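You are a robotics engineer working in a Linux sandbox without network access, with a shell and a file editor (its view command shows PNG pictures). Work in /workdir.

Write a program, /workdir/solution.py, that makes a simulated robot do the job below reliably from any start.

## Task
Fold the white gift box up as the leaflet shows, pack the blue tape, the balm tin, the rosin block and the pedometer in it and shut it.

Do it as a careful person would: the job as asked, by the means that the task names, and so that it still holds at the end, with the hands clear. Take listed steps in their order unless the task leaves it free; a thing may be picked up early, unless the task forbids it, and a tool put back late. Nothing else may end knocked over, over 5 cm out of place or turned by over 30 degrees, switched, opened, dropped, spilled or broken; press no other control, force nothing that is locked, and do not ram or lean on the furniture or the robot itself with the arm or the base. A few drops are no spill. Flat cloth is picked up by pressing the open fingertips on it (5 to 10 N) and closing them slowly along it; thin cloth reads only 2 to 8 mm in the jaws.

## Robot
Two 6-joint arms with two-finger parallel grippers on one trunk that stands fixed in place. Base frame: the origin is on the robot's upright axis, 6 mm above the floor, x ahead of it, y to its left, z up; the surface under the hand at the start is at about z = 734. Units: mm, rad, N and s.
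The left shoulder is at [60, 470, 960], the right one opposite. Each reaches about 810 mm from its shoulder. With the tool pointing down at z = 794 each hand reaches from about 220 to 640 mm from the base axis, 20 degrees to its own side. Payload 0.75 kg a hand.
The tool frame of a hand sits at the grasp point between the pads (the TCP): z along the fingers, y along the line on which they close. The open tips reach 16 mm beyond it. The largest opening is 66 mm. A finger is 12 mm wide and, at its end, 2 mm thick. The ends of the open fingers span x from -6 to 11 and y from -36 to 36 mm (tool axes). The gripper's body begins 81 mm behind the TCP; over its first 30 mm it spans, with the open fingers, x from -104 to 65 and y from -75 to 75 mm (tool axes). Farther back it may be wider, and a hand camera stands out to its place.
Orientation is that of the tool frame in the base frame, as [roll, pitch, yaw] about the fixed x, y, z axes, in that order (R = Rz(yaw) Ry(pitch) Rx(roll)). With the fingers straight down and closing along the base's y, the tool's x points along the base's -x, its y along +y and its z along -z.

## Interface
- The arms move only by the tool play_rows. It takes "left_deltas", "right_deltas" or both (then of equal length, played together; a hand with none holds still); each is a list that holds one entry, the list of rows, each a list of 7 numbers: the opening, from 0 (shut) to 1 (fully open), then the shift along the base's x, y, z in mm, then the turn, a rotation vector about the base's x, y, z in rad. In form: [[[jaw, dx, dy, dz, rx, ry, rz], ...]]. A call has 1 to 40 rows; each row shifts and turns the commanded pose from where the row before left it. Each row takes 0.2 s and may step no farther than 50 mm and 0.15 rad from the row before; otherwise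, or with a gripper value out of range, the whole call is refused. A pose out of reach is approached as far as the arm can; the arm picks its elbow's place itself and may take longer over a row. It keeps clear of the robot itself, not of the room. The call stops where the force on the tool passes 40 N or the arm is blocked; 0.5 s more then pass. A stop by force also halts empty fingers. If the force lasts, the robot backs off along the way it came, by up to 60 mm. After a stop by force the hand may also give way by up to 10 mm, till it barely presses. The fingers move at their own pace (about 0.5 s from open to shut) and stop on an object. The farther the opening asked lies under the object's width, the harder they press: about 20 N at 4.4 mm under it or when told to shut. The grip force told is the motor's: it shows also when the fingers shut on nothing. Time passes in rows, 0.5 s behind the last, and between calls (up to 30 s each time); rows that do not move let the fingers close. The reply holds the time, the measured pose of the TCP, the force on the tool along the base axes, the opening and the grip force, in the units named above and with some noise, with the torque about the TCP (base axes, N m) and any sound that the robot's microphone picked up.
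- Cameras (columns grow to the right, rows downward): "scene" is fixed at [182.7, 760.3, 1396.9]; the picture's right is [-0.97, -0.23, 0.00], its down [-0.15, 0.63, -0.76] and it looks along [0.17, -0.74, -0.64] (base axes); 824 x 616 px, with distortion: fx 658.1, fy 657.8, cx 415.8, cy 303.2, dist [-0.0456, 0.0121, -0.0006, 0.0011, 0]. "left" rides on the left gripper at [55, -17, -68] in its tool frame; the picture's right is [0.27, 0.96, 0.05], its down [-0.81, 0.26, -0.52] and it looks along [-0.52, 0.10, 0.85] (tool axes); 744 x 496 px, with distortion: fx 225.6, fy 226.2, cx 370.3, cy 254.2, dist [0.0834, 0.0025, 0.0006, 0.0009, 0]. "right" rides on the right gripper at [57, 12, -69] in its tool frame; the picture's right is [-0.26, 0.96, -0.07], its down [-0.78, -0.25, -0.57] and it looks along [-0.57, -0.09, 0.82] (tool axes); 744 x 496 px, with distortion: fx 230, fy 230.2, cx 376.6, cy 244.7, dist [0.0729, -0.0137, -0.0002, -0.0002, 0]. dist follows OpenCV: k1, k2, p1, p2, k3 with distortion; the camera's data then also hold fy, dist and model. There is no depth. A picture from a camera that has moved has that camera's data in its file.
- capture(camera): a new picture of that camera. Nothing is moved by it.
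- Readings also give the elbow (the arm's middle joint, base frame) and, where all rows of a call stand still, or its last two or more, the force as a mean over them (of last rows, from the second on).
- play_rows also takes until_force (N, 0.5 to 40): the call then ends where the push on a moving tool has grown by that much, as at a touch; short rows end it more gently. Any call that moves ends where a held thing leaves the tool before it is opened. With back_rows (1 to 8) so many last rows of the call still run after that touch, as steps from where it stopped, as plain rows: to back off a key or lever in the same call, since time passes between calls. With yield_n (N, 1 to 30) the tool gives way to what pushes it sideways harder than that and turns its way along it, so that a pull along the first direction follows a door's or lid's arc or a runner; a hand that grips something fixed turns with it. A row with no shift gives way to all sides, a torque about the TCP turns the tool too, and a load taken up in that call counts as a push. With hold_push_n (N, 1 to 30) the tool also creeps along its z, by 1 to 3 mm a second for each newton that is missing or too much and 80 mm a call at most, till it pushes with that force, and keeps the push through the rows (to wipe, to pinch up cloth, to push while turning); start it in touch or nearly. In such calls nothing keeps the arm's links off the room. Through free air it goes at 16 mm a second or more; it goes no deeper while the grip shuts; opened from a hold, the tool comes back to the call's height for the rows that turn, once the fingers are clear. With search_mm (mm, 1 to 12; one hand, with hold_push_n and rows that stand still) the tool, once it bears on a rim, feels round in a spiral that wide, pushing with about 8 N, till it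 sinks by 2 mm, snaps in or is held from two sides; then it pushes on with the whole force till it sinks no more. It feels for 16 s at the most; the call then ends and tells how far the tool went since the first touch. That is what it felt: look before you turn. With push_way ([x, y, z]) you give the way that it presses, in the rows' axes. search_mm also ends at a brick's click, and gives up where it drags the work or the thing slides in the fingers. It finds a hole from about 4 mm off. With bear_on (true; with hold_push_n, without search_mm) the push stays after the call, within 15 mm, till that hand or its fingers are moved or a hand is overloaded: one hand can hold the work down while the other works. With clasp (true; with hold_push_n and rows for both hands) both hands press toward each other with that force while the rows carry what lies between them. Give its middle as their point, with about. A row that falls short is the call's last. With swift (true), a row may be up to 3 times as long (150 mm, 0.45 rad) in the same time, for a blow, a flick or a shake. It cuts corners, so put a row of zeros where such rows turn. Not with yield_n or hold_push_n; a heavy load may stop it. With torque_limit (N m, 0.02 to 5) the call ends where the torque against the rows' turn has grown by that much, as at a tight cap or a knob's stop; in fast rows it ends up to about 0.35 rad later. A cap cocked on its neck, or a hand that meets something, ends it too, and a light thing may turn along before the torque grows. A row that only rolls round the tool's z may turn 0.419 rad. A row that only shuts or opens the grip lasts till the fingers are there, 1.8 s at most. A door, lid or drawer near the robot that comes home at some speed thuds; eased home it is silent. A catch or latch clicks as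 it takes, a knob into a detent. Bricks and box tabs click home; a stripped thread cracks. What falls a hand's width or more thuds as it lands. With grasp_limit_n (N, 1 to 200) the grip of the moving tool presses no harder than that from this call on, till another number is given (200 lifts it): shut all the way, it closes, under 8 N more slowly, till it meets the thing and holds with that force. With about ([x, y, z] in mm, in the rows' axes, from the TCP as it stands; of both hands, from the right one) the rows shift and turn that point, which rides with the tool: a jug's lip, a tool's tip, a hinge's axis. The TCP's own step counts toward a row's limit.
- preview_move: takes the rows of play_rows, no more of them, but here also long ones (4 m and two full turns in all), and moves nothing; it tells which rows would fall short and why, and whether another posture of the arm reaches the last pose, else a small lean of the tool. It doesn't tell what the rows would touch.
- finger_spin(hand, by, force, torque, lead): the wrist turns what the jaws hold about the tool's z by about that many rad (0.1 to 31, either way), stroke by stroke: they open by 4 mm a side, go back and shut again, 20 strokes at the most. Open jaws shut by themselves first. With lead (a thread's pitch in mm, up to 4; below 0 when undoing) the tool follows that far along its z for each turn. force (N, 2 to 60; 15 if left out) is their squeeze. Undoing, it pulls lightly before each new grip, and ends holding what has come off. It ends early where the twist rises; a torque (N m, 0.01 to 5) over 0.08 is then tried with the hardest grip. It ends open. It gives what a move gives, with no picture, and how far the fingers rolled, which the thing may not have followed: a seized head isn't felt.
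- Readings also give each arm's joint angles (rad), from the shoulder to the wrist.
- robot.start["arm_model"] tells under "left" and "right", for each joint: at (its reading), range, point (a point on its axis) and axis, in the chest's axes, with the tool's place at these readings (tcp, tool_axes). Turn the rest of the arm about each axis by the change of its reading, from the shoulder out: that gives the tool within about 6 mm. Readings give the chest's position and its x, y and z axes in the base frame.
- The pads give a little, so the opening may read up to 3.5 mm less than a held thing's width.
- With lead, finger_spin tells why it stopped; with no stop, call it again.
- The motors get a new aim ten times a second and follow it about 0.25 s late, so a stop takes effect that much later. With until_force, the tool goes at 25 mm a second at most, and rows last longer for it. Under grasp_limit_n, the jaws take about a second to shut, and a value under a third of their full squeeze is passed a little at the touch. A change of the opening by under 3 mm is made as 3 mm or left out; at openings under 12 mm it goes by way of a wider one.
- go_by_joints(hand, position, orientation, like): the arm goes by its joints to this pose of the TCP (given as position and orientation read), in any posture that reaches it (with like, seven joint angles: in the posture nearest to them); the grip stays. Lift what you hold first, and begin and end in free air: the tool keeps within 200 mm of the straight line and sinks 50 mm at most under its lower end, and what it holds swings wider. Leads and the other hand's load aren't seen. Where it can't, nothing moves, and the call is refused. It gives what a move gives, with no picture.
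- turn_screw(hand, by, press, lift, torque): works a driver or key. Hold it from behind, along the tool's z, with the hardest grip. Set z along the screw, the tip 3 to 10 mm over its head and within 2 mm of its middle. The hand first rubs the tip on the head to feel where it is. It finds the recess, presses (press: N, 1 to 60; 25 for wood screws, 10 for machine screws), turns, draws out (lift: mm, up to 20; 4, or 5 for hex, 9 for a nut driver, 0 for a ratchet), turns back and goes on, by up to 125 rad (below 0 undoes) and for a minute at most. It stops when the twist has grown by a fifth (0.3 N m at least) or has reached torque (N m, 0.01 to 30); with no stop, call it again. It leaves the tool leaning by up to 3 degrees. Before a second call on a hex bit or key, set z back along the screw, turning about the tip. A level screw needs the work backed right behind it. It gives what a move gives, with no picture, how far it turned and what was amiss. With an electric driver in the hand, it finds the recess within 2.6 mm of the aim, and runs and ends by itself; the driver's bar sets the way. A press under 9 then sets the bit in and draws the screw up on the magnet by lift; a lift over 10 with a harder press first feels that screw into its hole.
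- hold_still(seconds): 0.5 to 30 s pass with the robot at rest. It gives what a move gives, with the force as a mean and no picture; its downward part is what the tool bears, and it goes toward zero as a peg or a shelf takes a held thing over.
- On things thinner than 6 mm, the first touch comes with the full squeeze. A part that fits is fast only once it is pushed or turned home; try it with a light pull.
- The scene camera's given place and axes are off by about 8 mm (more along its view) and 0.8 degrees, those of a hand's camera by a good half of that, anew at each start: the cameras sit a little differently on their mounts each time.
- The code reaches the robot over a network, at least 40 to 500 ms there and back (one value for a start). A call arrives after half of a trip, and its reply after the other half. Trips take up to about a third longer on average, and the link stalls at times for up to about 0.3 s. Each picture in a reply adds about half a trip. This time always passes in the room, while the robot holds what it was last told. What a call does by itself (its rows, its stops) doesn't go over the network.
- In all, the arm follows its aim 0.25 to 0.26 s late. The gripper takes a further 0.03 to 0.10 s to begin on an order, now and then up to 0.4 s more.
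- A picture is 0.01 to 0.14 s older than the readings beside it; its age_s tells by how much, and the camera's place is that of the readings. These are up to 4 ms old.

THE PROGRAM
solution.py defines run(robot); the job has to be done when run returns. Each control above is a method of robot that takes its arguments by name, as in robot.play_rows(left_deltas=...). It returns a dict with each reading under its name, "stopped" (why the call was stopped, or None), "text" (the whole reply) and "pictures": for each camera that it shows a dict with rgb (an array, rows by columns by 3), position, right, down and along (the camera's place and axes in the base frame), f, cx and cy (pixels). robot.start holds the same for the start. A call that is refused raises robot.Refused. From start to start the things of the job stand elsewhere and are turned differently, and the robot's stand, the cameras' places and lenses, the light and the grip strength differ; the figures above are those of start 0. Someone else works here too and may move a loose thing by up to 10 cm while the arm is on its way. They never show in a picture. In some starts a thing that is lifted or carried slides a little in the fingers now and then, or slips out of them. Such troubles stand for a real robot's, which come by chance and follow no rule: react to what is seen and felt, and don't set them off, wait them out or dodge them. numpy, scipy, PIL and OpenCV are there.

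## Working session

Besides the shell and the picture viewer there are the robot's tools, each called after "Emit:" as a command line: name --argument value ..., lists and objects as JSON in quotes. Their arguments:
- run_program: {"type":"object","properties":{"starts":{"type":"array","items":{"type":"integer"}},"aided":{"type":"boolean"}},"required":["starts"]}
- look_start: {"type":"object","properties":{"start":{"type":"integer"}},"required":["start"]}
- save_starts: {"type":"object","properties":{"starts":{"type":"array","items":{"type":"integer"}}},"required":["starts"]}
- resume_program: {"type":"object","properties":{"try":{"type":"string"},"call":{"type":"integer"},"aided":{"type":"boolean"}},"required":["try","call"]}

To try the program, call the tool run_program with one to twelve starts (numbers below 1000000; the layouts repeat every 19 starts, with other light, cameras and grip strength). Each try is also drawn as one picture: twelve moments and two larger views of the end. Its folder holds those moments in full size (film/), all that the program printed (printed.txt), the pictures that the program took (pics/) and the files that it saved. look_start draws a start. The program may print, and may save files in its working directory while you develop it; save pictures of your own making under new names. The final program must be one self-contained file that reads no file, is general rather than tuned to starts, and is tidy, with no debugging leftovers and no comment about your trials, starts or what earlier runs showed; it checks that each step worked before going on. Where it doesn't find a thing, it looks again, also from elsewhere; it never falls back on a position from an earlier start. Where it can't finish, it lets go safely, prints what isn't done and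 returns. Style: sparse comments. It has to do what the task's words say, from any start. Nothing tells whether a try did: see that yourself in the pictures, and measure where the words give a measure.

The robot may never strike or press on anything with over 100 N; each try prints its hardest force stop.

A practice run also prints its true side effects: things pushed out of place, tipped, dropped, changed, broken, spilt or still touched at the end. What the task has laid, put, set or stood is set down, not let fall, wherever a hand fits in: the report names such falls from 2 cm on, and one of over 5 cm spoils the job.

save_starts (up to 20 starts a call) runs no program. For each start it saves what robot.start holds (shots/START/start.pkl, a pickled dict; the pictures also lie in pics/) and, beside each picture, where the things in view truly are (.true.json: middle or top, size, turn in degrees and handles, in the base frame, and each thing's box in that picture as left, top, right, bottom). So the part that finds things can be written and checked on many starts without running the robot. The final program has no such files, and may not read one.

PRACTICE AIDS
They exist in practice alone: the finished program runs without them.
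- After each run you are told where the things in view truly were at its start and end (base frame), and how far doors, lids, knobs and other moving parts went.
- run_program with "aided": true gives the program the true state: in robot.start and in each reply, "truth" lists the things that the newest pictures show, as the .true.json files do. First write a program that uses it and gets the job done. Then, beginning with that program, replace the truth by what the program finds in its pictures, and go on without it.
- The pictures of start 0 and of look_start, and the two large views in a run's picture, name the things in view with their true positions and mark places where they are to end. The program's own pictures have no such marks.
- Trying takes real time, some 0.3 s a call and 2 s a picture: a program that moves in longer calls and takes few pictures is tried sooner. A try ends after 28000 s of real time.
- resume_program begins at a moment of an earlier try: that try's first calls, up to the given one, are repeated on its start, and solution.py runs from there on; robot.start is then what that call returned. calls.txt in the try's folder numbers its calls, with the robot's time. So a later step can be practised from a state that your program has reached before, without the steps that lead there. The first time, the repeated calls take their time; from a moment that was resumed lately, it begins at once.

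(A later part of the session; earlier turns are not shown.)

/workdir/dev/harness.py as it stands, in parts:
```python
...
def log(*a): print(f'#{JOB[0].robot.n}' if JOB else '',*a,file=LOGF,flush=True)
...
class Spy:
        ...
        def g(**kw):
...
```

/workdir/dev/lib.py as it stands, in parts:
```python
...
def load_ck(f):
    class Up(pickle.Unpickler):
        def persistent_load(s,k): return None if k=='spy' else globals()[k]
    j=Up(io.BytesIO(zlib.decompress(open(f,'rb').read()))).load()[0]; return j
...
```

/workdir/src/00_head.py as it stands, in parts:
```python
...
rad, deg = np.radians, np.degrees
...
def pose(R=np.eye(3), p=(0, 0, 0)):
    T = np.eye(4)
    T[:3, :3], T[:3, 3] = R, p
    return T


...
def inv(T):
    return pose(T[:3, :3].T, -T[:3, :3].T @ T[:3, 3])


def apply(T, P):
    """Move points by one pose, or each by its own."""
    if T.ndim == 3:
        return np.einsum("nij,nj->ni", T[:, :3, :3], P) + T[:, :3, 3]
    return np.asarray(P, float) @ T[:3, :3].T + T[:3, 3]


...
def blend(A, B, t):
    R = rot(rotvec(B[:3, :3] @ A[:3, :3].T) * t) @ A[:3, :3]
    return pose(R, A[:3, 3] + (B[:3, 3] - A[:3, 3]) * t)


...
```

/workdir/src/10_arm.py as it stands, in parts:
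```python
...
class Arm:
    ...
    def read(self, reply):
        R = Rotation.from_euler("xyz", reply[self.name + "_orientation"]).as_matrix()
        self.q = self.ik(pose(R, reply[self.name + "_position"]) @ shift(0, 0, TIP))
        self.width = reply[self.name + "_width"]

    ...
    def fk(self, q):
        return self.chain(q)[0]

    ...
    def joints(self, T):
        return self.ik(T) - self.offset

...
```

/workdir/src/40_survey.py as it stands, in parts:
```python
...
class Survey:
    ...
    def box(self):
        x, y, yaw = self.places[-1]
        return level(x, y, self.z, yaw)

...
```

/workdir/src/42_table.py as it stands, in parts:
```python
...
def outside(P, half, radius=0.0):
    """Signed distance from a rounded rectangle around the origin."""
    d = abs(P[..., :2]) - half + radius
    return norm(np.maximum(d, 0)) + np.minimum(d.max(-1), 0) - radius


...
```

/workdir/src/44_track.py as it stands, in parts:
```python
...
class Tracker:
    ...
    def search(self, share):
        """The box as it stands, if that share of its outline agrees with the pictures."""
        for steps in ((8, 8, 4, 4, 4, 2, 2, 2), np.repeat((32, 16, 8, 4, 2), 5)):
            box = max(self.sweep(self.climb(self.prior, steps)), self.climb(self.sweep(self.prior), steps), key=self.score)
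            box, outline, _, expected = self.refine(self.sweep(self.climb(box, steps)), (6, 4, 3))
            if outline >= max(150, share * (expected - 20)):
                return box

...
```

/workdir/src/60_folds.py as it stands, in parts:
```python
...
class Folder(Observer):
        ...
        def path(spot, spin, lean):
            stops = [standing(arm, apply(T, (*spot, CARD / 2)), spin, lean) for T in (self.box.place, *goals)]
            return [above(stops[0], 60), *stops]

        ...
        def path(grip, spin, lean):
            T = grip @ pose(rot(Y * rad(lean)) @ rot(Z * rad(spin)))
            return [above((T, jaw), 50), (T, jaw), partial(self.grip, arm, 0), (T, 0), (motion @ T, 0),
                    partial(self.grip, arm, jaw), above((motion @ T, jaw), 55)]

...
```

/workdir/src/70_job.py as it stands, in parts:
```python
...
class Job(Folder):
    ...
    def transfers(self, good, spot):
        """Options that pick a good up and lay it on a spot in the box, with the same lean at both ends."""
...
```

View /workdir/runs/085_start94/film.png

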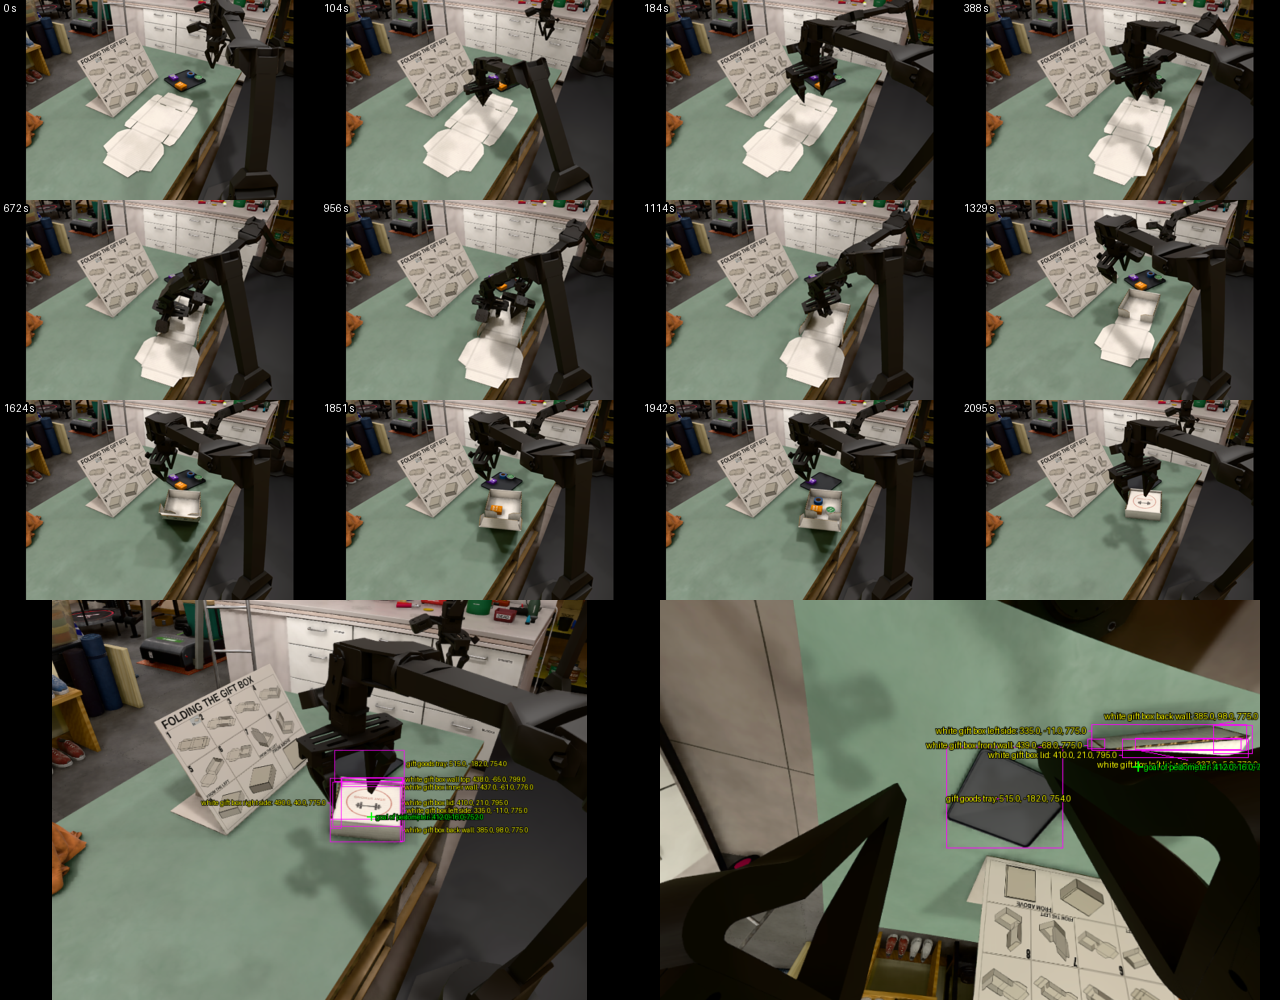

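```bash
cd /workdir && cat src/43_goods.py src/42_table.py; sed -n '/######## pack/,/#737/p' runs/085_start81/log.txt | grep -v "False\|balm\|blue\|pedom" | cut -c1-150 | head -60
```

```text
# ---------------------------------------------------------------- the goods

class Good:
    """A thing to pack: the range of its hue, and the half sizes, corner radius and heights of its coloured part."""

    def __init__(self, name, hues, half, radius, heights, width):
        self.name, self.hues, self.half, self.radius, self.heights = name, hues, vec(*half), radius, heights
        self.width, self.round = width, radius > 10
        self.place = self.view = self.packed = None

    def outlines(self, view):
        hue, saturation, light = cv2.split(cv2.cvtColor(view.colour, cv2.COLOR_RGB2HSV))
        low, high = self.hues
        for least in (0.22, 0.4, 0.65):
            mask = ((hue - low) % 360 < high - low) & (saturation > least) & (saturation * light > 24)
            mask = cv2.morphologyEx(mask.astype(np.uint8), cv2.MORPH_CLOSE, np.ones((3, 3)))
            for contour in cv2.findContours(mask, cv2.RETR_LIST, cv2.CHAIN_APPROX_NONE)[0]:
                hull = cv2.convexHull(contour)[:, 0]
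                if cv2.contourArea(contour, True) < -100 and (hull > 0).all() and (hull + 1 < mask.shape[::-1]).all():
                    yield np.vstack([np.linspace(a, b, int(norm(b - a) / 2) + 1, endpoint=False)
                                     for a, b in zip(hull, np.roll(hull, 1, 0))])

    def fit(self, view, z):
        """The place at height z where a patch of its colour best has its outline, after the misfit in mm."""
        fits = [(np.inf, np.eye(4))]
        for outline in self.outlines(view):
            rays = view.rays(outline)
            if rays[:, 2].max() > -0.45:
                continue
            P = np.array([view.eye + rays * (z + h - view.eye[2]) / rays[:, 2:] for h in self.heights])
            middle = shift(*P.mean((0, 1))[:2], z)

            def miss(x):
                return outside(apply(inv(middle @ level(*x[:2], 0, x[2])), P), self.half, self.radius).min(0) - x[3]

            for yaw in (0,) if self.round else (-1, 0, 1):
                x, r, _ = solve(miss, vec(0, 0, yaw, 0), vec(20, 20, 2, 0.3), 1.5, 8)
                fits.append((abs(r).mean() + abs(x[3]) / 3, middle @ level(*x[:2], 0, x[2])))
        return min(fits, key=lambda fit: fit[0])

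    def find(self, views, z):
        """One view finds it lying flat at height z. Two also find it where it rests on something else."""
        best, least = None, (1.4, 3.5)[len(views) - 1]
        for height in range(0, 21, 5) if views[1:] else (0,):
            misfits, places = zip(*(self.fit(view, z + height) for view in views))
            cost = np.mean(misfits) + gap(places[0], places[-1])[0] / 4 + 0.4 * (height > 0)
            if cost < least:
                best, least = places[-1], cost
        if best is not None:
            self.place, self.view = best, views[-1]
        return best is not None

    def distance(self, P):
        return outside(apply(inv(self.place), P), self.half, self.radius) - (self.width / 2 - self.half[0])


def all_goods():
    return [Good("rosin block", (-5, 45), (22.5, 27.5), 1, (0, 10, 20), 45),
            Good("balm tin", (95, 165), (21.5, 21.5), 21.5, (20,), 49),
            Good("blue tape", (195, 240), (22.5, 22.5), 22.5, (0, 10, 20), 45),
            Good("pedometer", (250, 305), (20, 27), 4, (0, 9, 18), 40)]


# ---------------------------------------------------------------- the table

TRAY = vec(85, 100)
TRAY_FLOOR = 4.0
TRUNK_X, TRUNK_Z = 180, 833


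def outside(P, half, radius=0.0):
    """Signed distance from a rounded rectangle around the origin."""
    d = abs(P[..., :2]) - half + radius
    return norm(np.maximum(d, 0)) + np.minimum(d.max(-1), 0) - radius


def rim(half, radius, z, spacing=4.0):
    """Points around a rounded rectangle, with the directions along it and outward."""
    turns = [(k + t) * np.pi / 2 for k in range(4) for t in np.linspace(1e-3, 1 - 1e-3, int(radius / spacing) + 2)]
    out = np.c_[np.cos(turns), np.sin(turns)]
    corners = np.insert(np.sign(out) * (half - radius) + out * radius, 2, z, 1)
    P, along = edge_points(zip(corners, np.roll(corners, -1, 0)), spacing)
    return P, along, np.cross(along, Z)


def largest(mask):
    labels, _ = ndimage.label(mask)
    return labels == np.bincount(labels.ravel(), minlength=2)[1:].argmax() + 1


class Table:
    """A map of the table top from many pictures: where it is bare, and where the tray and the leaflet stand."""

    CELL, CORNER, SIZE = 5.0, vec(60, -700), (170, 300)

    def __init__(self, views, blank, shoulder):
        self.z = blank[2, 3] - CARD / 2
        self.cells = cells = np.insert(np.moveaxis(np.indices(self.SIZE), 0, -1) * self.CELL + self.CORNER, 2, self.z, -1)
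        bare, white, covered = self.census(views)
        under = cKDTree(Box(blank).balls()[:, :3]).query(cells)[0] < 22
        self.tray = self.match_tray(covered & ~under, bare, norm(cells - shoulder) < 750, 0)
        if self.tray is not None:
            under |= outside(apply(inv(self.tray), cells), TRAY) < 14
        hull = cv2.convexHull(cv2.findNonZero(largest(bare | under).astype(np.uint8) * bare))
        top = cv2.fillConvexPoly(np.zeros(self.SIZE, np.uint8), hull, 1) > 0
        taken = ndimage.binary_opening(top & ~bare & ~under, iterations=2)
        self.to_edge, self.to_things = self.depth(ndimage.binary_erosion(top)) + self.CELL, self.depth(~taken)
        self.leaflet = self.leaning_sheet(cells[largest(taken & white)])

    def depth(self, mask):
        return (ndimage.distance_transform_edt(mask) - ndimage.distance_transform_edt(~mask)) * self.CELL

    def read(self, field, P):
        return ndimage.map_coordinates(field, ((P[:, :2] - self.CORNER) / self.CELL).T, order=1, mode="nearest")

    def shows_in(self, view):
        """The pixels where there is nothing but the table behind the box."""
        rows, columns = np.indices(view.light.shape)[:, 4::8, 4::8]
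        rays = view.rays(np.stack([columns, rows], -1))
        P = view.eye + rays * (self.z - view.eye[2]) / np.minimum(rays[:, 2:], -0.01)
        room = self.read(np.minimum(self.to_edge - 30, self.to_things), P).reshape(rows.shape)
        return cv2.resize(room, view.light.shape[::-1]) > 5

    def census(self, views):
        green, white, seen = np.zeros((3, *self.SIZE))
        for view in views:
            steep = unit(view.eye - self.cells)[..., 2] > 0.3
            lit = view.light > 0.65 * np.median(view.light[view.table])
            green += view.at(ndimage.binary_erosion(view.table & lit), self.cells) * steep
            white += view.at(view.white & lit, self.cells) * steep
            seen += (view.at(view.light, self.cells) > 0) * steep
        bare = ndimage.median_filter(green > 0.25 * white, 3)
        return bare, white > 0, ~bare & (seen > 0) & (self.cells[..., 0] > TRUNK_X)

    def find_tray(self, views, near):
        bare, _, covered = self.census(views)
        return self.match_tray(covered & (self.to_edge > 0), bare, norm(self.cells - near[:3, 3]) < 140, heading(near))

    def match_tray(self, covered, bare, allowed, about):
        """Where a covered patch of the tray's size has bare table around it."""
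        around = np.insert(np.moveaxis(np.indices((65, 65)) - 32, 0, -1) * self.CELL, 2, 0, -1)
        covered, best = covered.astype(np.float32), []
        for yaw in about + rad(np.arange(-90, 90, 2)):
            d = outside(around @ rot(Z * yaw), TRAY, 12)
            inner, ring = d < 0, (d > 0) & (d < 25)
            score = cv2.filter2D(covered, -1, inner / inner.sum()) + cv2.filter2D(bare - covered, -1, ring / ring.sum())
            cell = np.unravel_index((score * allowed).argmax(), self.SIZE)
            best.append((score[cell], *(np.multiply(cell, self.CELL) + self.CORNER), self.z, yaw))
        return level(*max(best)[1:]) if max(best)[0] > 1.25 else None

    def leaning_sheet(self, foot):
        """Balls on a sheet that leans back from the near edge of its footprint."""
        if len(foot) < 200:
            return np.zeros((0, 4))
        depths = np.array([foot @ rot(Z * yaw)[0] for yaw in rad(np.arange(-44, 45, 2))])
        depths -= np.percentile(depths, 1, axis=1)[:, None]
        depth = depths[(depths < 12).sum(1).argmax()]
        return np.insert(foot + np.outer(depth * 1.8, Z), 3, 4, 1)[depth < 160][::7]

#682 ######## pack
#684     rosin block 1 541,-176,-2 h0 544,-173,746,-1,0
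#686     rosin block 1 539,-175,-1 h0 544,-173,746,-1,0
#691 see (376,23,20) Ls=90 Rs=90 Lf=90 Rf=90 Lb=85 Rb=89 F=90 T=79 I=100 B=24 lid=11 Lw=90 Rw=87 flap=71 | err [1.1 0.3] 0.4 T+3 I-3 q 439 314 496
#693     rosin block 1 541,-176,-2 h0 544,-173,746,-1,0
#693 ===== transfers cost 0.18 | r j1 0.15 room 49 [270,35,180]
#695     rosin block 2 540,-175,-1 h0 544,-173,746,-1,0
#696         r(77,-255,29.7)e(0,2,-1)w61F(2,0,0)15
#697         r(78,-255,30.4)e(1,1,-0)w61F(-1,-2,1)20
#698         r(78,-256,30.9)e(1,0,0)w61F(-1,-1,1)20
#699         r(84,-242,10.4)e(1,0,1)w61F(-1,-0,0)17
#700         r(85,-242,10.7)e(2,1,1)w44F(-2,-1,0)5
#701         r(80,-241,43.6)e(-3,1,-2)w45F(1,-0,1)16
#702         r(80,-241,44.9)e(45,-276,-30)w0F(-32,-78,-151)9
#702    [ stopped in row 1 (right hand): the held thing left the tool; the commanded pose is now the measured one ]
#705         r(53,-65,77.6)e(18,-100,3)w0F(73,-31,-26)11
#706         r(35,35,73.3)e(0,-0,-1)w0F(-0,1,0)7
#706 >> !#706 the rosin block has slipped!
#706 trial > pack > transfer
#707         r(36,35,74.0)e(0,0,1)w0F(-1,0,-0)12
#708         r(36,35,80.5)e(1,0,1)w0F(0,-1,-0)12
#711     rosin block 1 538,-175,-1 h0 541,-174,746,-1,0
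#716 see (376,23,20) Ls=90 Rs=90 Lf=90 Rf=90 Lb=85 Rb=89 F=90 T=79 I=100 B=24 lid=11 Lw=90 Rw=87 flap=71 | err [1.  0.1] 0.4 I-3 q 422 314 465
#718     rosin block 1 538,-177,-1 h0 541,-174,746,-1,0
#718 ===== transfers cost 0.18 | r j1 0.16 room 49 [270,35,180]
#720     rosin block 2 537,-176,-1 h0 541,-174,746,-1,0
#721         r(72,-256,31.5)e(-2,0,1)w61F(2,2,-1)16
#722         r(74,-256,31.1)e(0,0,0)w61F(1,1,-1)16
#723         r(78,-242,9.6)e(-1,0,0)w61F(2,1,-1)16
#724         r(81,-242,10.1)e(2,0,1)w44F(-2,-2,1)4
#725         r(79,-242,44.2)e(-1,0,-1)w44F(-1,-1,2)20
#726         r(53,-54,76.7)e(18,-89,2)w44F(69,-22,-21)6
#727         r(34,35,71.9)e(-1,-0,-3)w44F(1,-0,1)5
#728         r(34,35,19.1)e(-1,0,1)w44F(3,0,-1)15
#729         r(35,35,19.3)e(0,0,1)w44F(1,-0,-0)16
#730         r(37,35,10.8)e(2,-0,2)w44F(0,1,-1)9
#731         r(37,35,11.0)e(2,-0,2)w55F(1,1,-1)23
#732         r(35,34,77.5)e(0,-1,-2)w55F(-2,-1,2)10
#735     rosin block 1 402,67,-69 h0 403,69,745,-69,0
#740 see (371,47,24) Ls=90 Rs=90 Lf=90 Rf=88 Lb=85 Rb=89 F=90 T=79 I=100 B=24 lid=10 Lw=90 Rw=87 flap=71 | err [ 0.8 -0.3] 0.4 I-3 q 363 297 388
#742 ===== transfers cost 0.03 | r j1 0.17 room 53 [0,-15,0]
#745         r(65,-365,34.9)e(-1,0,0)w66F(-0,-1,0)15
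#746         r(72,-369,10.1)e(0,-0,1)w66F(0,-1,-0)17
#747         r(73,-370,10.0)e(1,-1,1)w47F(-1,1,0)10
#748         r(72,-370,43.3)e(0,-1,-2)w47F(-1,-0,2)10
#749         r(-36,34,74.2)e(-1,-1,-0)w47F(0,-0,0)22
#750         r(-36,35,17.4)e(-1,0,-1)w47F(-1,0,1)8
#751         r(-34,35,17.8)e(1,0,-1)w47F(0,-0,0)22
#752         r(-33,36,11.1)e(2,1,3)w47F(-1,1,-1)21
#753         r(-30,37,14.3)e(5,2,5)w58F(-0,2,-3)22
#754         r(-33,35,77.2)e(2,0,-2)w58F(-1,0,1)9
#762 see (371,47,24) Ls=90 Rs=90 Lf=90 Rf=90 Lb=84 Rb=89 F=90 T=79 I=100 B=23 lid=10 Lw=90 Rw=87 flap=71 | err [ 1. -0.] 0.3 I-3 q 448 306 519
#766 ===== transfers cost 0.09 | r j1 0.21 room 63 [60,-25,0]
#769         r(-17,-368,31.3)e(-1,0,-2)w61F(-1,-0,2)12
#770         r(-15,-367,35.4)e(0,1,2)w61F(4,2,-4)9
#771         r(-16,-368,33.2)e(-1,-0,0)w61F(-1,0,0)5
#772         r(-7,-360,8.9)e(0,1,-1)w61F(-1,1,2)12
#773         r(-6,-360,8.8)e(1,2,-1)w43F(-3,-2,3)13
#774         r(-6,-361,47.2)e(0,0,2)w43F(3,1,-3)10
#775         r(35,-32,74.9)e(-0,1,0)w43F(2,-1,-1)15
```

```bash
cd /workdir && python3 - <<'E'
import json,glob
seen={}
for f in glob.glob('/workdir/shots/10[0-3]/pics/*.true.json'):
    for t in json.load(open(f))['things']:
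        if 'white gift' not in t['name']: seen[t['name']]=t
for t in seen.values(): print({k:v for k,v in t.items() if k in('name','centre','size','top','yaw')})
E
```

```text
{'name': 'blue tape', 'centre': [375.0, -230.0, 755.0], 'size': [46.0, 44.0, 20.0], 'yaw': -106.0}
{'name': 'balm tin', 'centre': [310.0, -219.0, 755.0], 'size': [49.0, 49.0, 20.0], 'yaw': 64.0}
{'name': 'rosin block', 'centre': [281.0, -302.0, 755.0], 'size': [45.0, 55.0, 20.0], 'yaw': -12.0}
{'name': 'pedometer', 'centre': [359.0, -314.0, 754.0], 'size': [40.0, 54.0, 18.0], 'yaw': 123.0}
{'name': 'gift goods tray', 'centre': [335.0, -274.0, 746.0], 'size': [170.0, 200.0, 10.0], 'yaw': 165.0}
```

```bash
cd /workdir && cat > tmp/s19.py <<'E'
import glob,re,sys,numpy as np
for f in sorted(sum([glob.glob(f'/workdir/runs/{p}*/log.txt') for p in sys.argv[1:]],[])):
    st='';last=None;touched=False;what=''; G={}
    for l in open(f):
        if '########' in l: st=l.split()[-1]
        if 'gauge' in l: last=None
        if '=====' in l: what+=l.split()[2]+' '
        if re.search(r' [lr]\(.*\)e\(',l) and (st!='pack' or 'pinches' in what): touched=True
        m=re.search(r'#(\d+) +(see|glance) \((.*?)\).*\| (.*)',l)
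        if m:
            p=np.array(eval(m[3]))
            if last is not None and not touched and abs((p-last)*(1,1,3)).max()>7: print(f[14:25],m[1],m[2],st,what,p-last,m[4][:50])
            last=p;touched=False;what=''
        if re.search(r' [lr]\(.*\)e\(',l): G={}
        m=re.search(r'#(\d+) +(blue tape|balm tin|rosin block|pedometer) .* (\d+,-?\d+),7\d\d,',l)
        if m:
            p=np.array(eval(m[3]))
            if m[2] in G and abs(p-G[m[2]]).max()>5: print(f[14:25],m[1],m[2],p-G[m[2]])
            G[m[2]]=p
E
python3 tmp/s19.py 06 07 085
```

```text
066_start4/ 690 see pack transfers  [12 -2  2] err [3.5 1.1] 0.4 Lf-8 T+9 I-8 q 524 565
066_start4/ 694 balm tin [ 96 -29]
070_start36 648 see pack transfers  [ 7 -9 -1] err [4.1 0.6] 0.9 Rb+3 T-5 I+5 q 418 329 468
072_start41 686 see pack  [-29   1   8] err [0.9 0.9] 0.5 I-4 q 515 362 549
072_start48 656 see pack  [-21 -47   5] err [1.4 3.1] 0.3 I-3 q 560 362 598
077_start46 729 see pack transfers  [15 19  2] err [1.4 0.2] 0.4 T+3 I-3 q 529 341 547
077_start46 758 see pack transfers  [21 19  2] err [ 1.7 -0.1] 0.4  q 465 333 518
077_start46 775 see pack  [  2 -30   8] err [ 1.6 -0.3] 0.5  q 564 389 606
079_start60 685 see pack  [  0 -30   8] err [1.6 3.6] 0.4  q 262 340 281
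079_start62 653 see pack transfers  [-3 14  3] err [ 0.8 -0.2] 0.4 I-3 q 702 324 756
079_start64 629 balm tin [-27  12]
079_start72 678 see pack  [33  3  8] err [ 1.9 -2.3] 0.4  q 297 301 319
085_start81 740 see pack transfers  [-5 24  4] err [ 0.8 -0.3] 0.4 I-3 q 363 297 388
```

```bash
cd /workdir && for r in 072_start48 079_start72 079_start60; do echo == $r; sed -n '/######## pack/,/######## return/p' runs/$r/log.txt | grep -v "False\|balm\|blue\|pedom" | cut -c1-130 | sed -E 's/Ls=.*\|/|/' | tr -s ' ' | head -24 | tail -21; done
```

```text
== 072_start48
#642 >> [414,6,20 c0.9]
#642 3s
#642 ===== pinches cost 0.06 | r j1 0.28 room 90 [0,-20]
#644 glance (433,52,14) | err [1.2 4.1] -0.1
#645 r(0,-83,35.9)e(0,1,-0)w36F(2,1,-1)6
#646 r(0,-83,28.2)e(-0,1,0)w36F(1,1,-1)6
#647 r(-0,-83,27.1)e(-0,0,-1)w8F(-0,1,0)5
#648 r(-24,-125,27.3)e(-1,2,-1)w8F(1,-0,-0)20
#649 r(-24,-128,27.0)e(-1,-1,-2)w36F(-1,0,1)16
#650 r(-22,-130,82.6)e(1,-3,-0)w36F(-2,1,1)9
#656 see (412,5,19) | err [1.4 3.1] 0.3 I-3 q 
#658 rosin block 446,-283,-71 441,-282,757,-70,0
#660 ===== transfers cost 0.29 | r j1 0.09 room 73 [90,25,180]
#662 rosin block 446,-283,-71 441,-282,757,-70,0
#663 r(-68,-286,8.5)e(-2,-1,-1)w61F(1,0,1)6
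#664 r(-66,-285,8.4)e(1,0,-1)w61F(-0,-0,0)17
#665 r(-66,-284,9.4)e(1,1,-0)w61F(-0,-1,-0)18
#666 r(-68,-284,9.9)e(-2,1,0)w44F(0,-0,1)14
#667 r(-65,-283,47.3)e(2,2,2)w44F(-1,-1,-2)12
#668 r(36,35,74.8)e(1,-0,0)w44F(-1,-1,1)3
#669 r(34,34,18.0)e(-1,-1,-1)w44F(2,1,-1)8
== 079_start72
#661 >> [406,27,30 c0.8]
#661 0s
#661 ===== pinches cost 0.06 | r j1 0.12 room 115 [0,0]
#663 glance (374,29,21) | err [ 1.9 -1. ] 0.2
#664 r(-1,-82,36.3)e(-1,2,0)w36F(-0,-0,0)7
#665 r(-2,-84,34.6)e(-1,-1,-1)w36F(0,-0,1)5
#666 r(1,-85,36.8)e(1,-1,1)w36F(0,1,-1)18
#667 r(-0,-83,36.8)e(0,1,1)w36F(0,0,-1)26
#668 r(-3,-83,27.8)e(-3,1,-0)w36F(1,-1,0)7
#669 r(-3,-83,27.7)e(-3,1,-0)w8F(1,-2,0)5
#670 r(41,-93,29.7)e(1,1,2)w8F(2,-1,-2)28
#671 r(42,-93,31.4)e(3,1,3)w36F(1,-0,-3)18
#672 r(41,-94,84.5)e(1,-0,2)w36F(1,-0,-2)13
#678 see (407,32,29) | err [ 1.9 -2.3] 0.4 q 2
#682 rosin block 1 419,-207,-71 h0 418,-206,746,108,0
#682 ===== transfers cost 0.61 | r j1 0.04 room 63 [90,-25,0]
#685 rosin block 2 420,-206,-72 h0 418,-206,746,108,0
#686 r(-118,-207,29.5)e(-1,1,-4)w61F(-3,-1,6)12
#687 r(-117,-208,34.4)e(1,0,1)w61F(3,-1,-3)16
#688 r(-108,-210,8.8)e(-1,0,-1)w61F(-1,-0,1)12
#689 r(-107,-210,8.8)e(-1,-0,-1)w44F(-0,-1,1)13
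== 079_start60
#671 >> [438,18,28 c0.7]
#671 1s
#671 ===== pinches cost 0.06 | r j1 0.27 room 90 [0,-20]
#673 glance (437,45,19) | err [1.9 4.9] -0.0 
#674 r(-1,-83,36.3)e(-0,1,0)w36F(1,-1,0)7
#675 r(-2,-83,28.0)e(-1,1,-0)w36F(1,-1,0)6
#676 r(-2,-84,26.8)e(-1,-0,-1)w9F(-0,-0,1)10
#677 r(1,-111,27.2)e(-1,0,-1)w9F(-1,-2,2)22
#678 r(1,-112,26.9)e(-1,-1,-2)w36F(-1,-2,2)18
#679 r(2,-112,80.7)e(-0,-0,-2)w36F(0,-1,2)9
#685 see (437,15,27) | err [1.6 3.6] 0.4 q 262
#689 rosin block 1 400,-165,76 h0 397,-165,747,-104,0
#689 ===== transfers cost 0.33 | r j1 0.10 room 49 [270,35,180]
#691 rosin block 2 401,-165,76 h0 397,-165,747,-104,0
#692 r(-109,-155,29.5)e(-1,-0,-1)w61F(1,-0,0)24
#693 r(-119,-145,10.4)e(1,-0,1)w61F(0,-0,-1)10
#694 r(-119,-144,10.2)e(1,1,1)w44F(-0,-2,-1)7
#695 r(-120,-145,70.5)e(-0,0,-2)w44F(0,-1,2)9
#696 r(33,34,72.3)e(-2,-1,-2)w44F(1,-0,1)6
#697 r(34,36,18.7)e(-1,1,0)w44F(2,-1,-1)21
#698 r(35,36,9.1)e(0,1,1)w44F(1,-1,-0)18
```

```bash
cd /workdir && cat > tmp/s20.py <<'E'
exec(open('/workdir/dev/lib.py').read())
j=load_ck('/workdir/runs/085_start81/ck_711.pkl'); g=j.goods[0]
o=[o for o in j.transfers(g,(35,35))[0] if list(o.path.args)==[270,35,180]][0]
arm=o.arm; _,(A,_),(B,jaw),_=o.path(); rel=inv(A)@g.place
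C=np.array([(x*22.5,y*27.5,z) for x in(-1,1) for y in(-1,1) for z in (0,20)])
print(arm.joints(A).round(2),arm.joints(B).round(2))
for t in np.linspace(0,1,12):
    p,q=blend(A,B,t)[:3,3],arm.joints(A)*(1-t)+arm.joints(B)*t
    h=np.interp(outside(apply(inv(j.box.place),p),88),(60,110),(66,36))
    T=inv(j.box.place)@pose(arm.fk(q+arm.offset)[:3,:3],p+Z*h); P=apply(T@rel,C)
    print(T[:3,3],'tool z',T[:3,2].round(2),'low',P[P[:,2].argmin()],'tilt',deg(np.arccos((T@rel)[2,2])).round(),arm.joints(j.box.place@T).round(2))
E
ls runs/085_start81/ck_7*; python3 tmp/s20.py; sed -n '/######## pack/,/#655/p' runs/079_start62/log.txt | grep -v "False\|balm\|blue\|pedom" | cut -c1-130 | sed -E 's/Ls=.*\|/|/' | tr -s ' ' | tail -16
```

```text
runs/085_start81/ck_711.pkl
runs/085_start81/ck_735.pkl
runs/085_start81/ck_757.pkl
runs/085_start81/ck_785.pkl
[0.4 0.9 1.4 0.8 0.8 1.4] [ 1.2  1.   1.1 -0.7  0.7 -1.9]
[  81.3 -242.2   45.5] tool z [ 0.2  0.5 -0.8] low [  50.4 -259.7   38.5] tilt 0.0 [0.4 0.8 1.4 0.7 0.9 1.4]
[  77.1 -217.    45.4] tool z [ 0.1  0.5 -0.9] low [  55.9 -191.7   30.6] tilt 14.0 [0.4 0.8 1.3 0.6 0.9 1.2]
[  72.9 -191.8   49. ] tool z [ 0.1  0.4 -0.9] low [  46.7 -179.3   27.4] tilt 26.0 [0.5 0.8 1.3 0.5 0.9 0.9]
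[  68.7 -166.6   64.1] tool z [ 0.1  0.3 -0.9] low [  43.8 -168.6   37.9] tilt 35.0 [0.6 0.8 1.2 0.3 1.  0.6]
[  64.5 -141.4   75.1] tool z [ 0.1  0.2 -1. ] low [  46.9 -156.5   47.3] tilt 42.0 [0.7 0.8 1.2 0.2 1.  0.3]
[  60.3 -116.2   75. ] tool z [ 0.1  0.1 -1. ] low [  54.6 -140.3   48.6] tilt 46.0 [ 0.8  0.8  1.1  0.1  1.  -0. ]
[ 56.1 -91.   75. ] tool z [ 0.2  0.1 -1. ] low [ 31.7 -87.5  48.4] tilt 46.0 [ 0.8  0.8  1.1 -0.   1.  -0.4]
[ 51.8 -65.8  74.9] tool z [ 0.3  0.  -1. ] low [ 31.5 -76.6  46.9] tilt 43.0 [ 0.9  0.8  1.1 -0.1  1.  -0.7]
[ 47.6 -40.6  74.8] tool z [ 0.3 -0.  -0.9] low [ 36.9 -63.   48.5] tilt 36.0 [ 1.   0.8  1.1 -0.3  0.9 -1. ]
[ 43.4 -15.4  74.7] tool z [ 0.4 -0.  -0.9] low [ 45.7 -44.3  53. ] tilt 26.0 [ 1.1  0.8  1.1 -0.4  0.9 -1.4]
[39.2  9.8 74.6] tool z [ 0.5 -0.  -0.9] low [ 55.2 -19.1  59.7] tilt 14.0 [ 1.1  0.9  1.1 -0.5  0.8 -1.7]
[35.  35.  74.5] tool z [ 0.6  0.  -0.8] low [ 7.5 57.5 67.5] tilt 0.0 [ 1.2  0.9  1.1 -0.6  0.8 -2. ]
#631 see (377,28,21) | err [1.1 0.1] 0.4 I-3 q
#633 rosin block 1 550,-169,-2 h0 554,-166,754,-2,0
#633 ===== transfers cost 0.18 | r j1 0.16 room 49 [270,35,180]
#635 rosin block 2 551,-170,-3 h0 554,-166,754,-2,0
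#636 r(80,-260,29.9)e(-1,1,-1)w61F(1,0,0)16
#637 r(87,-247,9.4)e(-0,-0,-0)w61F(2,2,-1)17
#638 r(89,-247,9.8)e(1,0,0)w44F(-1,-0,0)11
#639 r(85,-247,42.3)e(-2,0,-3)w44F(1,-0,2)17
#640 r(51,-42,79.2)e(16,-77,5)w44F(59,-14,-17)13
#641 r(34,34,72.5)e(-1,-1,-2)w44F(-0,-2,2)3
#642 r(35,35,19.3)e(0,-0,1)w44F(0,1,-1)19
#643 r(35,37,10.4)e(-0,2,2)w44F(3,-0,-2)16
#644 r(34,36,10.8)e(-1,1,1)w55F(5,0,-2)7
#645 r(35,36,79.0)e(-0,1,-0)w55F(1,-0,0)9
#648 rosin block 1 400,73,-67 h0 401,76,753,-68,0
#653 see (374,42,24) | err [ 0.8 -0.2] 0.4 I-3
```

```bash
cd /workdir && sed -n '/######## pack/,/#632/p' runs/079_start64/log.txt | grep -v "rosin\|blue\|pedom" | cut -c1-130 | sed -E 's/Ls=.*\|/|/' | tr -s ' ' | tail -14; echo; sed -n '/######## pack/,/#658/p' runs/085_start90/log.txt | grep -v "balm\|blue\|pedom" | cut -c1-130 | sed -E 's/Ls=.*\|/|/' | tr -s ' ' | tail -34; cat > tmp/s21.py <<'E'
import glob,re,sys,numpy as np
# motion of goods still on the tray, between first sight and their own pick
for f in sorted(sum([glob.glob(f'/workdir/runs/{p}*/log.txt') for p in sys.argv[1:]],[])):
    G={};o=''
    for l in open(f):
        m=re.search(r'#(\d+) +(blue tape|balm tin|rosin block|pedometer) .* (\d+,-?\d+),7\d\d,(-?\d+)',l)
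        if m:
            p=np.array(eval(m[3]+','+m[4]))
            if m[2] in G and 4<abs(p-G[m[2]])[:2].max()<105: o+=f' #{m[1]} {m[2][:4]}{p-G[m[2]]}'
            G[m[2]]=p
    if o: print(f[14:25],re.sub(r' +',' ',o)[:230])
E
python3 tmp/s21.py 070 072 079 085
```

```text
#730 l(0,155,163.5)e(2,88,108)w0F(-28,-282,-208)8 r(1,-90,42.1)e(1,-0,0)w0F(-0,-1,-0)16
#731 l(-3,70,57.4)e(-1,4,2)w48F(-42,-124,-32)16 r(1,-90,41.9)e(1,-0,-0)w0F(0,0,-0)15
#732 l(-2,68,52.2)e(-0,2,-3)w48F(-1,-3,-2)13 r(1,-90,41.9)e(1,-0,-0)w0F(0,-0,-0)14
#733 l(-1,68,52.6)e(0,1,-3)w48F(-1,-1,-1)11 r(0,-90,111.2)e(0,-1,1)w0F(0,1,-1)16
#734 l(-1,68,53.2)e(1,1,-2)w48F(-1,-0,-2)9 r(3,-66,87.8)e(3,-0,2)w0F(2,6,-3)17
#735 l(-1,65,49.9)e(1,-0,0)w51F(-1,-2,-4)18 r(2,-68,76.2)e(2,1,1)w0F(1,5,-1)5
#736 l(-1,64,47.1)e(1,-1,1)w52F(-0,-2,-5)17 r(2,-69,66.6)e(2,1,2)w0F(1,4,-2)6
#737 l(-1,64,44.5)e(1,-1,1)w52F(-0,-3,-5)18 r(1,-70,55.5)e(1,1,2)w0F(2,7,-2)17
#738 l(-1,64,44.0)e(1,-1,1)w52F(-0,-2,-5)15 r(0,-100,71.2)e(0,-0,-1)w0F(-0,-0,1)18
#739 l(-1,66,31.3)e(1,2,-4)w56F(-1,1,-10)14 r(0,-100,71.2)e(0,-0,-1)w0F(-0,-0,1)18
#741 l(-1,66,31.3)e(1,2,-4)w56F(-1,1,-10)14 r(1,-100,110.5)e(1,-0,-2)w0F(1,-0,1)8
#743 l(1,64,114.2)e(3,0,-1)w55F(-1,-3,0)8
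#748 see (400,20,12) | err [ 4.7 -0.1] 0.5 B-3
#750 >> DONE

#715 r(-12,-194,8.5)e(-1,-0,-1)w56F(-1,-1,2)5
#716 r(-13,-195,8.1)e(-1,-1,-1)w39F(-1,-0,2)5
#717 r(-13,-194,47.4)e(-1,-0,-1)w39F(0,-0,1)8
#718 r(-35,-32,73.6)e(-0,1,-1)w39F(-1,-1,1)20
#719 r(-36,-33,16.9)e(-1,0,-2)w39F(-0,0,1)5
#720 r(-34,-34,16.7)e(1,-1,-2)w39F(-1,1,1)21
#721 r(-35,-34,16.1)e(-0,-1,-2)w39F(-0,0,2)23
#722 r(-38,-35,16.8)e(-3,-2,-2)w39F(1,-0,1)8
#723 r(-36,-33,8.0)e(-1,-0,-1)w39F(0,-0,0)7
#724 r(-36,-33,9.5)e(-1,0,0)w50F(1,-0,-0)8
#725 r(-37,-33,79.4)e(-2,0,0)w50F(-0,-0,0)8
#728 ######## return_tray
#728 ######## shut
#733 see (399,7,17) | err [0.1 0.6] 0.6 I-3 q 
#733 ===== closings cost 0.40 | l j2 0.13 room 17 [0,15] | r j1 0.37 room 58 [0,0,48] | apart 109
#735 glance (398,7,17) | err [1.4 1.2] 0.1 I
#736 r(0,-99,42.3)e(0,-0,0)w0F(1,1,-1)15
#737 r(1,-91,41.8)e(1,-1,-0)w0F(1,1,-1)15
#738 r(1,-90,41.8)e(1,-1,-0)w0F(1,1,-1)16
#739 r(1,-90,41.8)e(1,-1,-0)w0F(1,1,-1)15
#740 l(-1,149,163.8)e(1,83,108)w0F(-55,-248,-218)11 r(1,-90,41.8)e(1,-1,-0)w0F(1,1,-1)15
#741 l(-4,67,53.7)e(-2,1,-2)w48F(-16,-53,-15)16 r(1,-91,41.7)e(1,-1,-0)w0F(0,1,-1)14
#742 l(-5,66,51.8)e(-3,-0,-4)w48F(2,5,1)16 r(1,-91,41.7)e(1,-1,-0)w0F(0,1,-1)14
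#743 l(-5,66,51.8)e(-3,-0,-4)w48F(2,7,1)15 r(1,-91,105.6)e(1,-1,-1)w0F(0,0,-0)14
#744 l(-5,67,51.6)e(-3,1,-4)w48F(1,5,1)11 r(2,-68,82.9)e(2,-0,1)w0F(2,7,-2)17
#745 l(-4,64,49.0)e(-2,-1,0)w51F(-0,-4,-4)20 r(3,-69,73.0)e(3,0,0)w0F(1,4,-1)6
#746 l(-4,62,47.0)e(-2,-2,1)w52F(0,-1,-3)15 r(3,-70,65.0)e(3,0,2)w0F(1,4,-2)6
#747 l(-4,62,44.2)e(-2,-2,1)w52F(1,0,-3)19 r(2,-70,55.0)e(2,0,1)w0F(1,5,-1)7
#748 l(-4,62,43.4)e(-2,-2,-0)w52F(1,2,-2)16 r(2,-100,72.6)e(2,0,1)w0F(-1,-2,-1)17
#749 l(-4,65,31.9)e(-2,1,-3)w56F(1,6,-8)17 r(2,-100,73.4)e(2,0,1)w0F(-0,-1,-1)19
#751 l(-4,64,31.8)e(-2,1,-3)w56F(1,7,-8)17 r(2,-100,110.6)e(2,-0,-1)w0F(-0,-0,1)8
#753 l(-3,63,113.5)e(-1,-1,-2)w55F(1,2,2)7
#758 see (399,5,17) | err [0.4 0.4] -0.1 Rb-4 
#760 >> DONE
070_start22  #600 balm[ 1 -5 1] #600 blue[-1 -7 1] #600 pedo[-1 -5 1]
070_start24  #690 pedo[ 4 12 -2]
070_start32  #584 pedo[-6 0 -1] #632 pedo[ 6 -3 0]
072_start40  #653 balm[26 1 54]
072_start41  #708 blue[-1 -6 1]
072_start42  #655 blue[ 2 -7 0] #655 pedo[ 2 -5 -1]
072_start48  #708 blue[ 2 10 0] #708 pedo[ 1 11 0]
072_start50  #579 rosi[-14 -86 1] #579 balm[-14 -84 2] #579 blue[-15 -86 1] #579 pedo[-13 -85 2]
079_start60  #704 balm[ 0 -5 0] #704 blue[-1 -6 1]
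079_start62  #690 pedo[ 2 9 -1]
079_start64  #629 balm[-27 12 -1]
079_start67  #680 blue[ 4 8 -1] #680 pedo[3 7 0]
079_start70  #718 pedo[ 6 -4 -1]
085_start80  #691 blue[ 4 -6 0] #691 pedo[ 4 -5 1] #715 pedo[-2 15 2]
085_start86  #663 blue[3 9 0] #663 pedo[ 3 8 -1]
085_start87  #646 blue[3 9 0] #646 pedo[2 7 0]
085_start88  #725 rosi[-20 -92 -3] #725 balm[-22 -98 -2] #725 blue[-18 -94 -2] #725 pedo[-23 -95 -2]
085_start94  #586 balm[11 -6 4] #586 blue[15 -6 6] #604 balm[34 21 29] #604 blue[22 39 13] #604 pedo[-13 41 12]
```

```bash
cd /workdir && cat > tmp/l.sh <<'E'
awk -v a=$2 -v b=$3 '{n=substr($1,2)+0; if(n>=a&&n<=b) print}' runs/$1/log.txt | grep -v "${4:-ZZZ}" | sed -E 's/Ls=.* (B=.*)\|/\1|/' | cut -c1-150 | tr -s ' '
E
sh tmp/l.sh 079_start64 612 632 "rosin\|blue\|pedom" | tail -12; echo; sh tmp/l.sh 085_start90 612 657 "balm\|blue\|pedom"
```

```text
#615 r(35,37,8.8)e(-0,2,0)w44F(2,-0,-1)15
#616 r(34,36,8.9)e(-1,1,-0)w55F(2,-0,-0)10
#617 r(34,36,77.1)e(-1,1,-2)w55F(2,-0,1)8
#620 balm tin 1 False 385,-348,750,74,0
#625 see (375,28,20) B=23 lid=11 Lw=88 Rw=89 flap=70 | err [ 5.2 -0.7] 0.6 I-3 q 529 284 558
#627 balm tin 1 383,-348,0 h0 385,-348,750,74,0
#627 ===== transfers cost 0.03 | r j1 0.20 room 84 [0,15,270]
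#629 balm tin 2 False 358,-336,750,73,0
#629 >> !#629 the balm tin has moved!
#629 trial > pack > transfer
#630 r(-114,-358,77.1)e(0,0,-0)w66F(0,-0,-1)14
#631 r(-114,-358,82.6)e(0,0,1)w66F(-0,-0,-0)9

#616 see (398,9,17) B=20 lid=11 Lw=90 Rw=88 flap=70 | err [0.4 0.7] 0.3 I-3 lid+5 q 471 261 509
#618 rosin block 1 357,-171,-3 h0 359,-170,760,177,0
#618 ===== transfers cost 0.18 | r j1 0.17 room 49 [90,35,180]
#620 rosin block 2 357,-172,-3 h0 359,-170,760,177,0
#621 r(-89,-147,31.2)e(0,-0,0)w61F(1,-0,-1)23
#622 r(-94,-160,9.9)e(1,0,0)w61F(-0,-0,-1)6
#623 r(-93,-161,9.8)e(1,-0,0)w44F(-0,0,-1)13
#624 r(-94,-161,66.6)e(1,-1,-1)w44F(-1,1,1)8
#625 r(35,36,74.5)e(-0,1,0)w44F(2,1,-1)21
#626 r(35,38,21.9)e(-0,3,3)w44F(1,-1,-2)5
#627 r(34,36,18.1)e(-1,1,-0)w44F(1,-0,-0)20
#628 r(35,35,9.5)e(-0,-0,1)w44F(-0,-1,-0)14
#629 r(36,34,10.2)e(1,-1,1)w55F(-0,-0,0)10
#630 r(35,33,77.3)e(-0,-2,-2)w55F(-0,-1,1)8
#633 rosin block 1 303,-37,17 h0 424,57,759,-72,0
#638 see (398,9,17) B=23 lid=11 Lw=90 Rw=88 flap=70 | err [0.4 0.7] 0.1 I-3 q 495 267 548
#640 rosin block 1 422,55,-72 h0 424,57,759,-72,0
#640 ===== transfers cost 2.10 | l j1 0.22 room 96 [90,0,0]
#642 rosin block 2 422,54,-72 h0 424,57,759,-72,0
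#643 l(37,35,37.8)e(0,0,2)w61F(-0,1,-1)8
#644 l(37,35,37.7)e(1,0,2)w61F(-1,1,-1)11
#645 l(36,36,35.6)e(0,1,0)w61F(0,-0,-0)25
#646 l(37,36,9.9)e(0,1,0)w61F(0,-1,-1)5
#647 l(37,36,9.5)e(1,1,-0)w44F(-1,-0,0)10
#648 l(36,36,68.4)e(0,1,-7)w44F(-1,-0,4)9
#649 l(35,36,69.1)e(0,1,-5)w44F(-0,-1,3)10
#650 l(35,35,19.5)e(0,-0,1)w44F(-1,1,0)8
#651 l(34,36,9.6)e(-1,1,1)w44F(0,-0,-1)9
#652 l(34,38,7.4)e(-1,3,-2)w55F(0,-1,1)7
#653 l(33,36,75.2)e(-2,1,-4)w55F(0,0,3)9
#657 rosin block 1 419,54,-73 h0 421,57,759,-73,0
```

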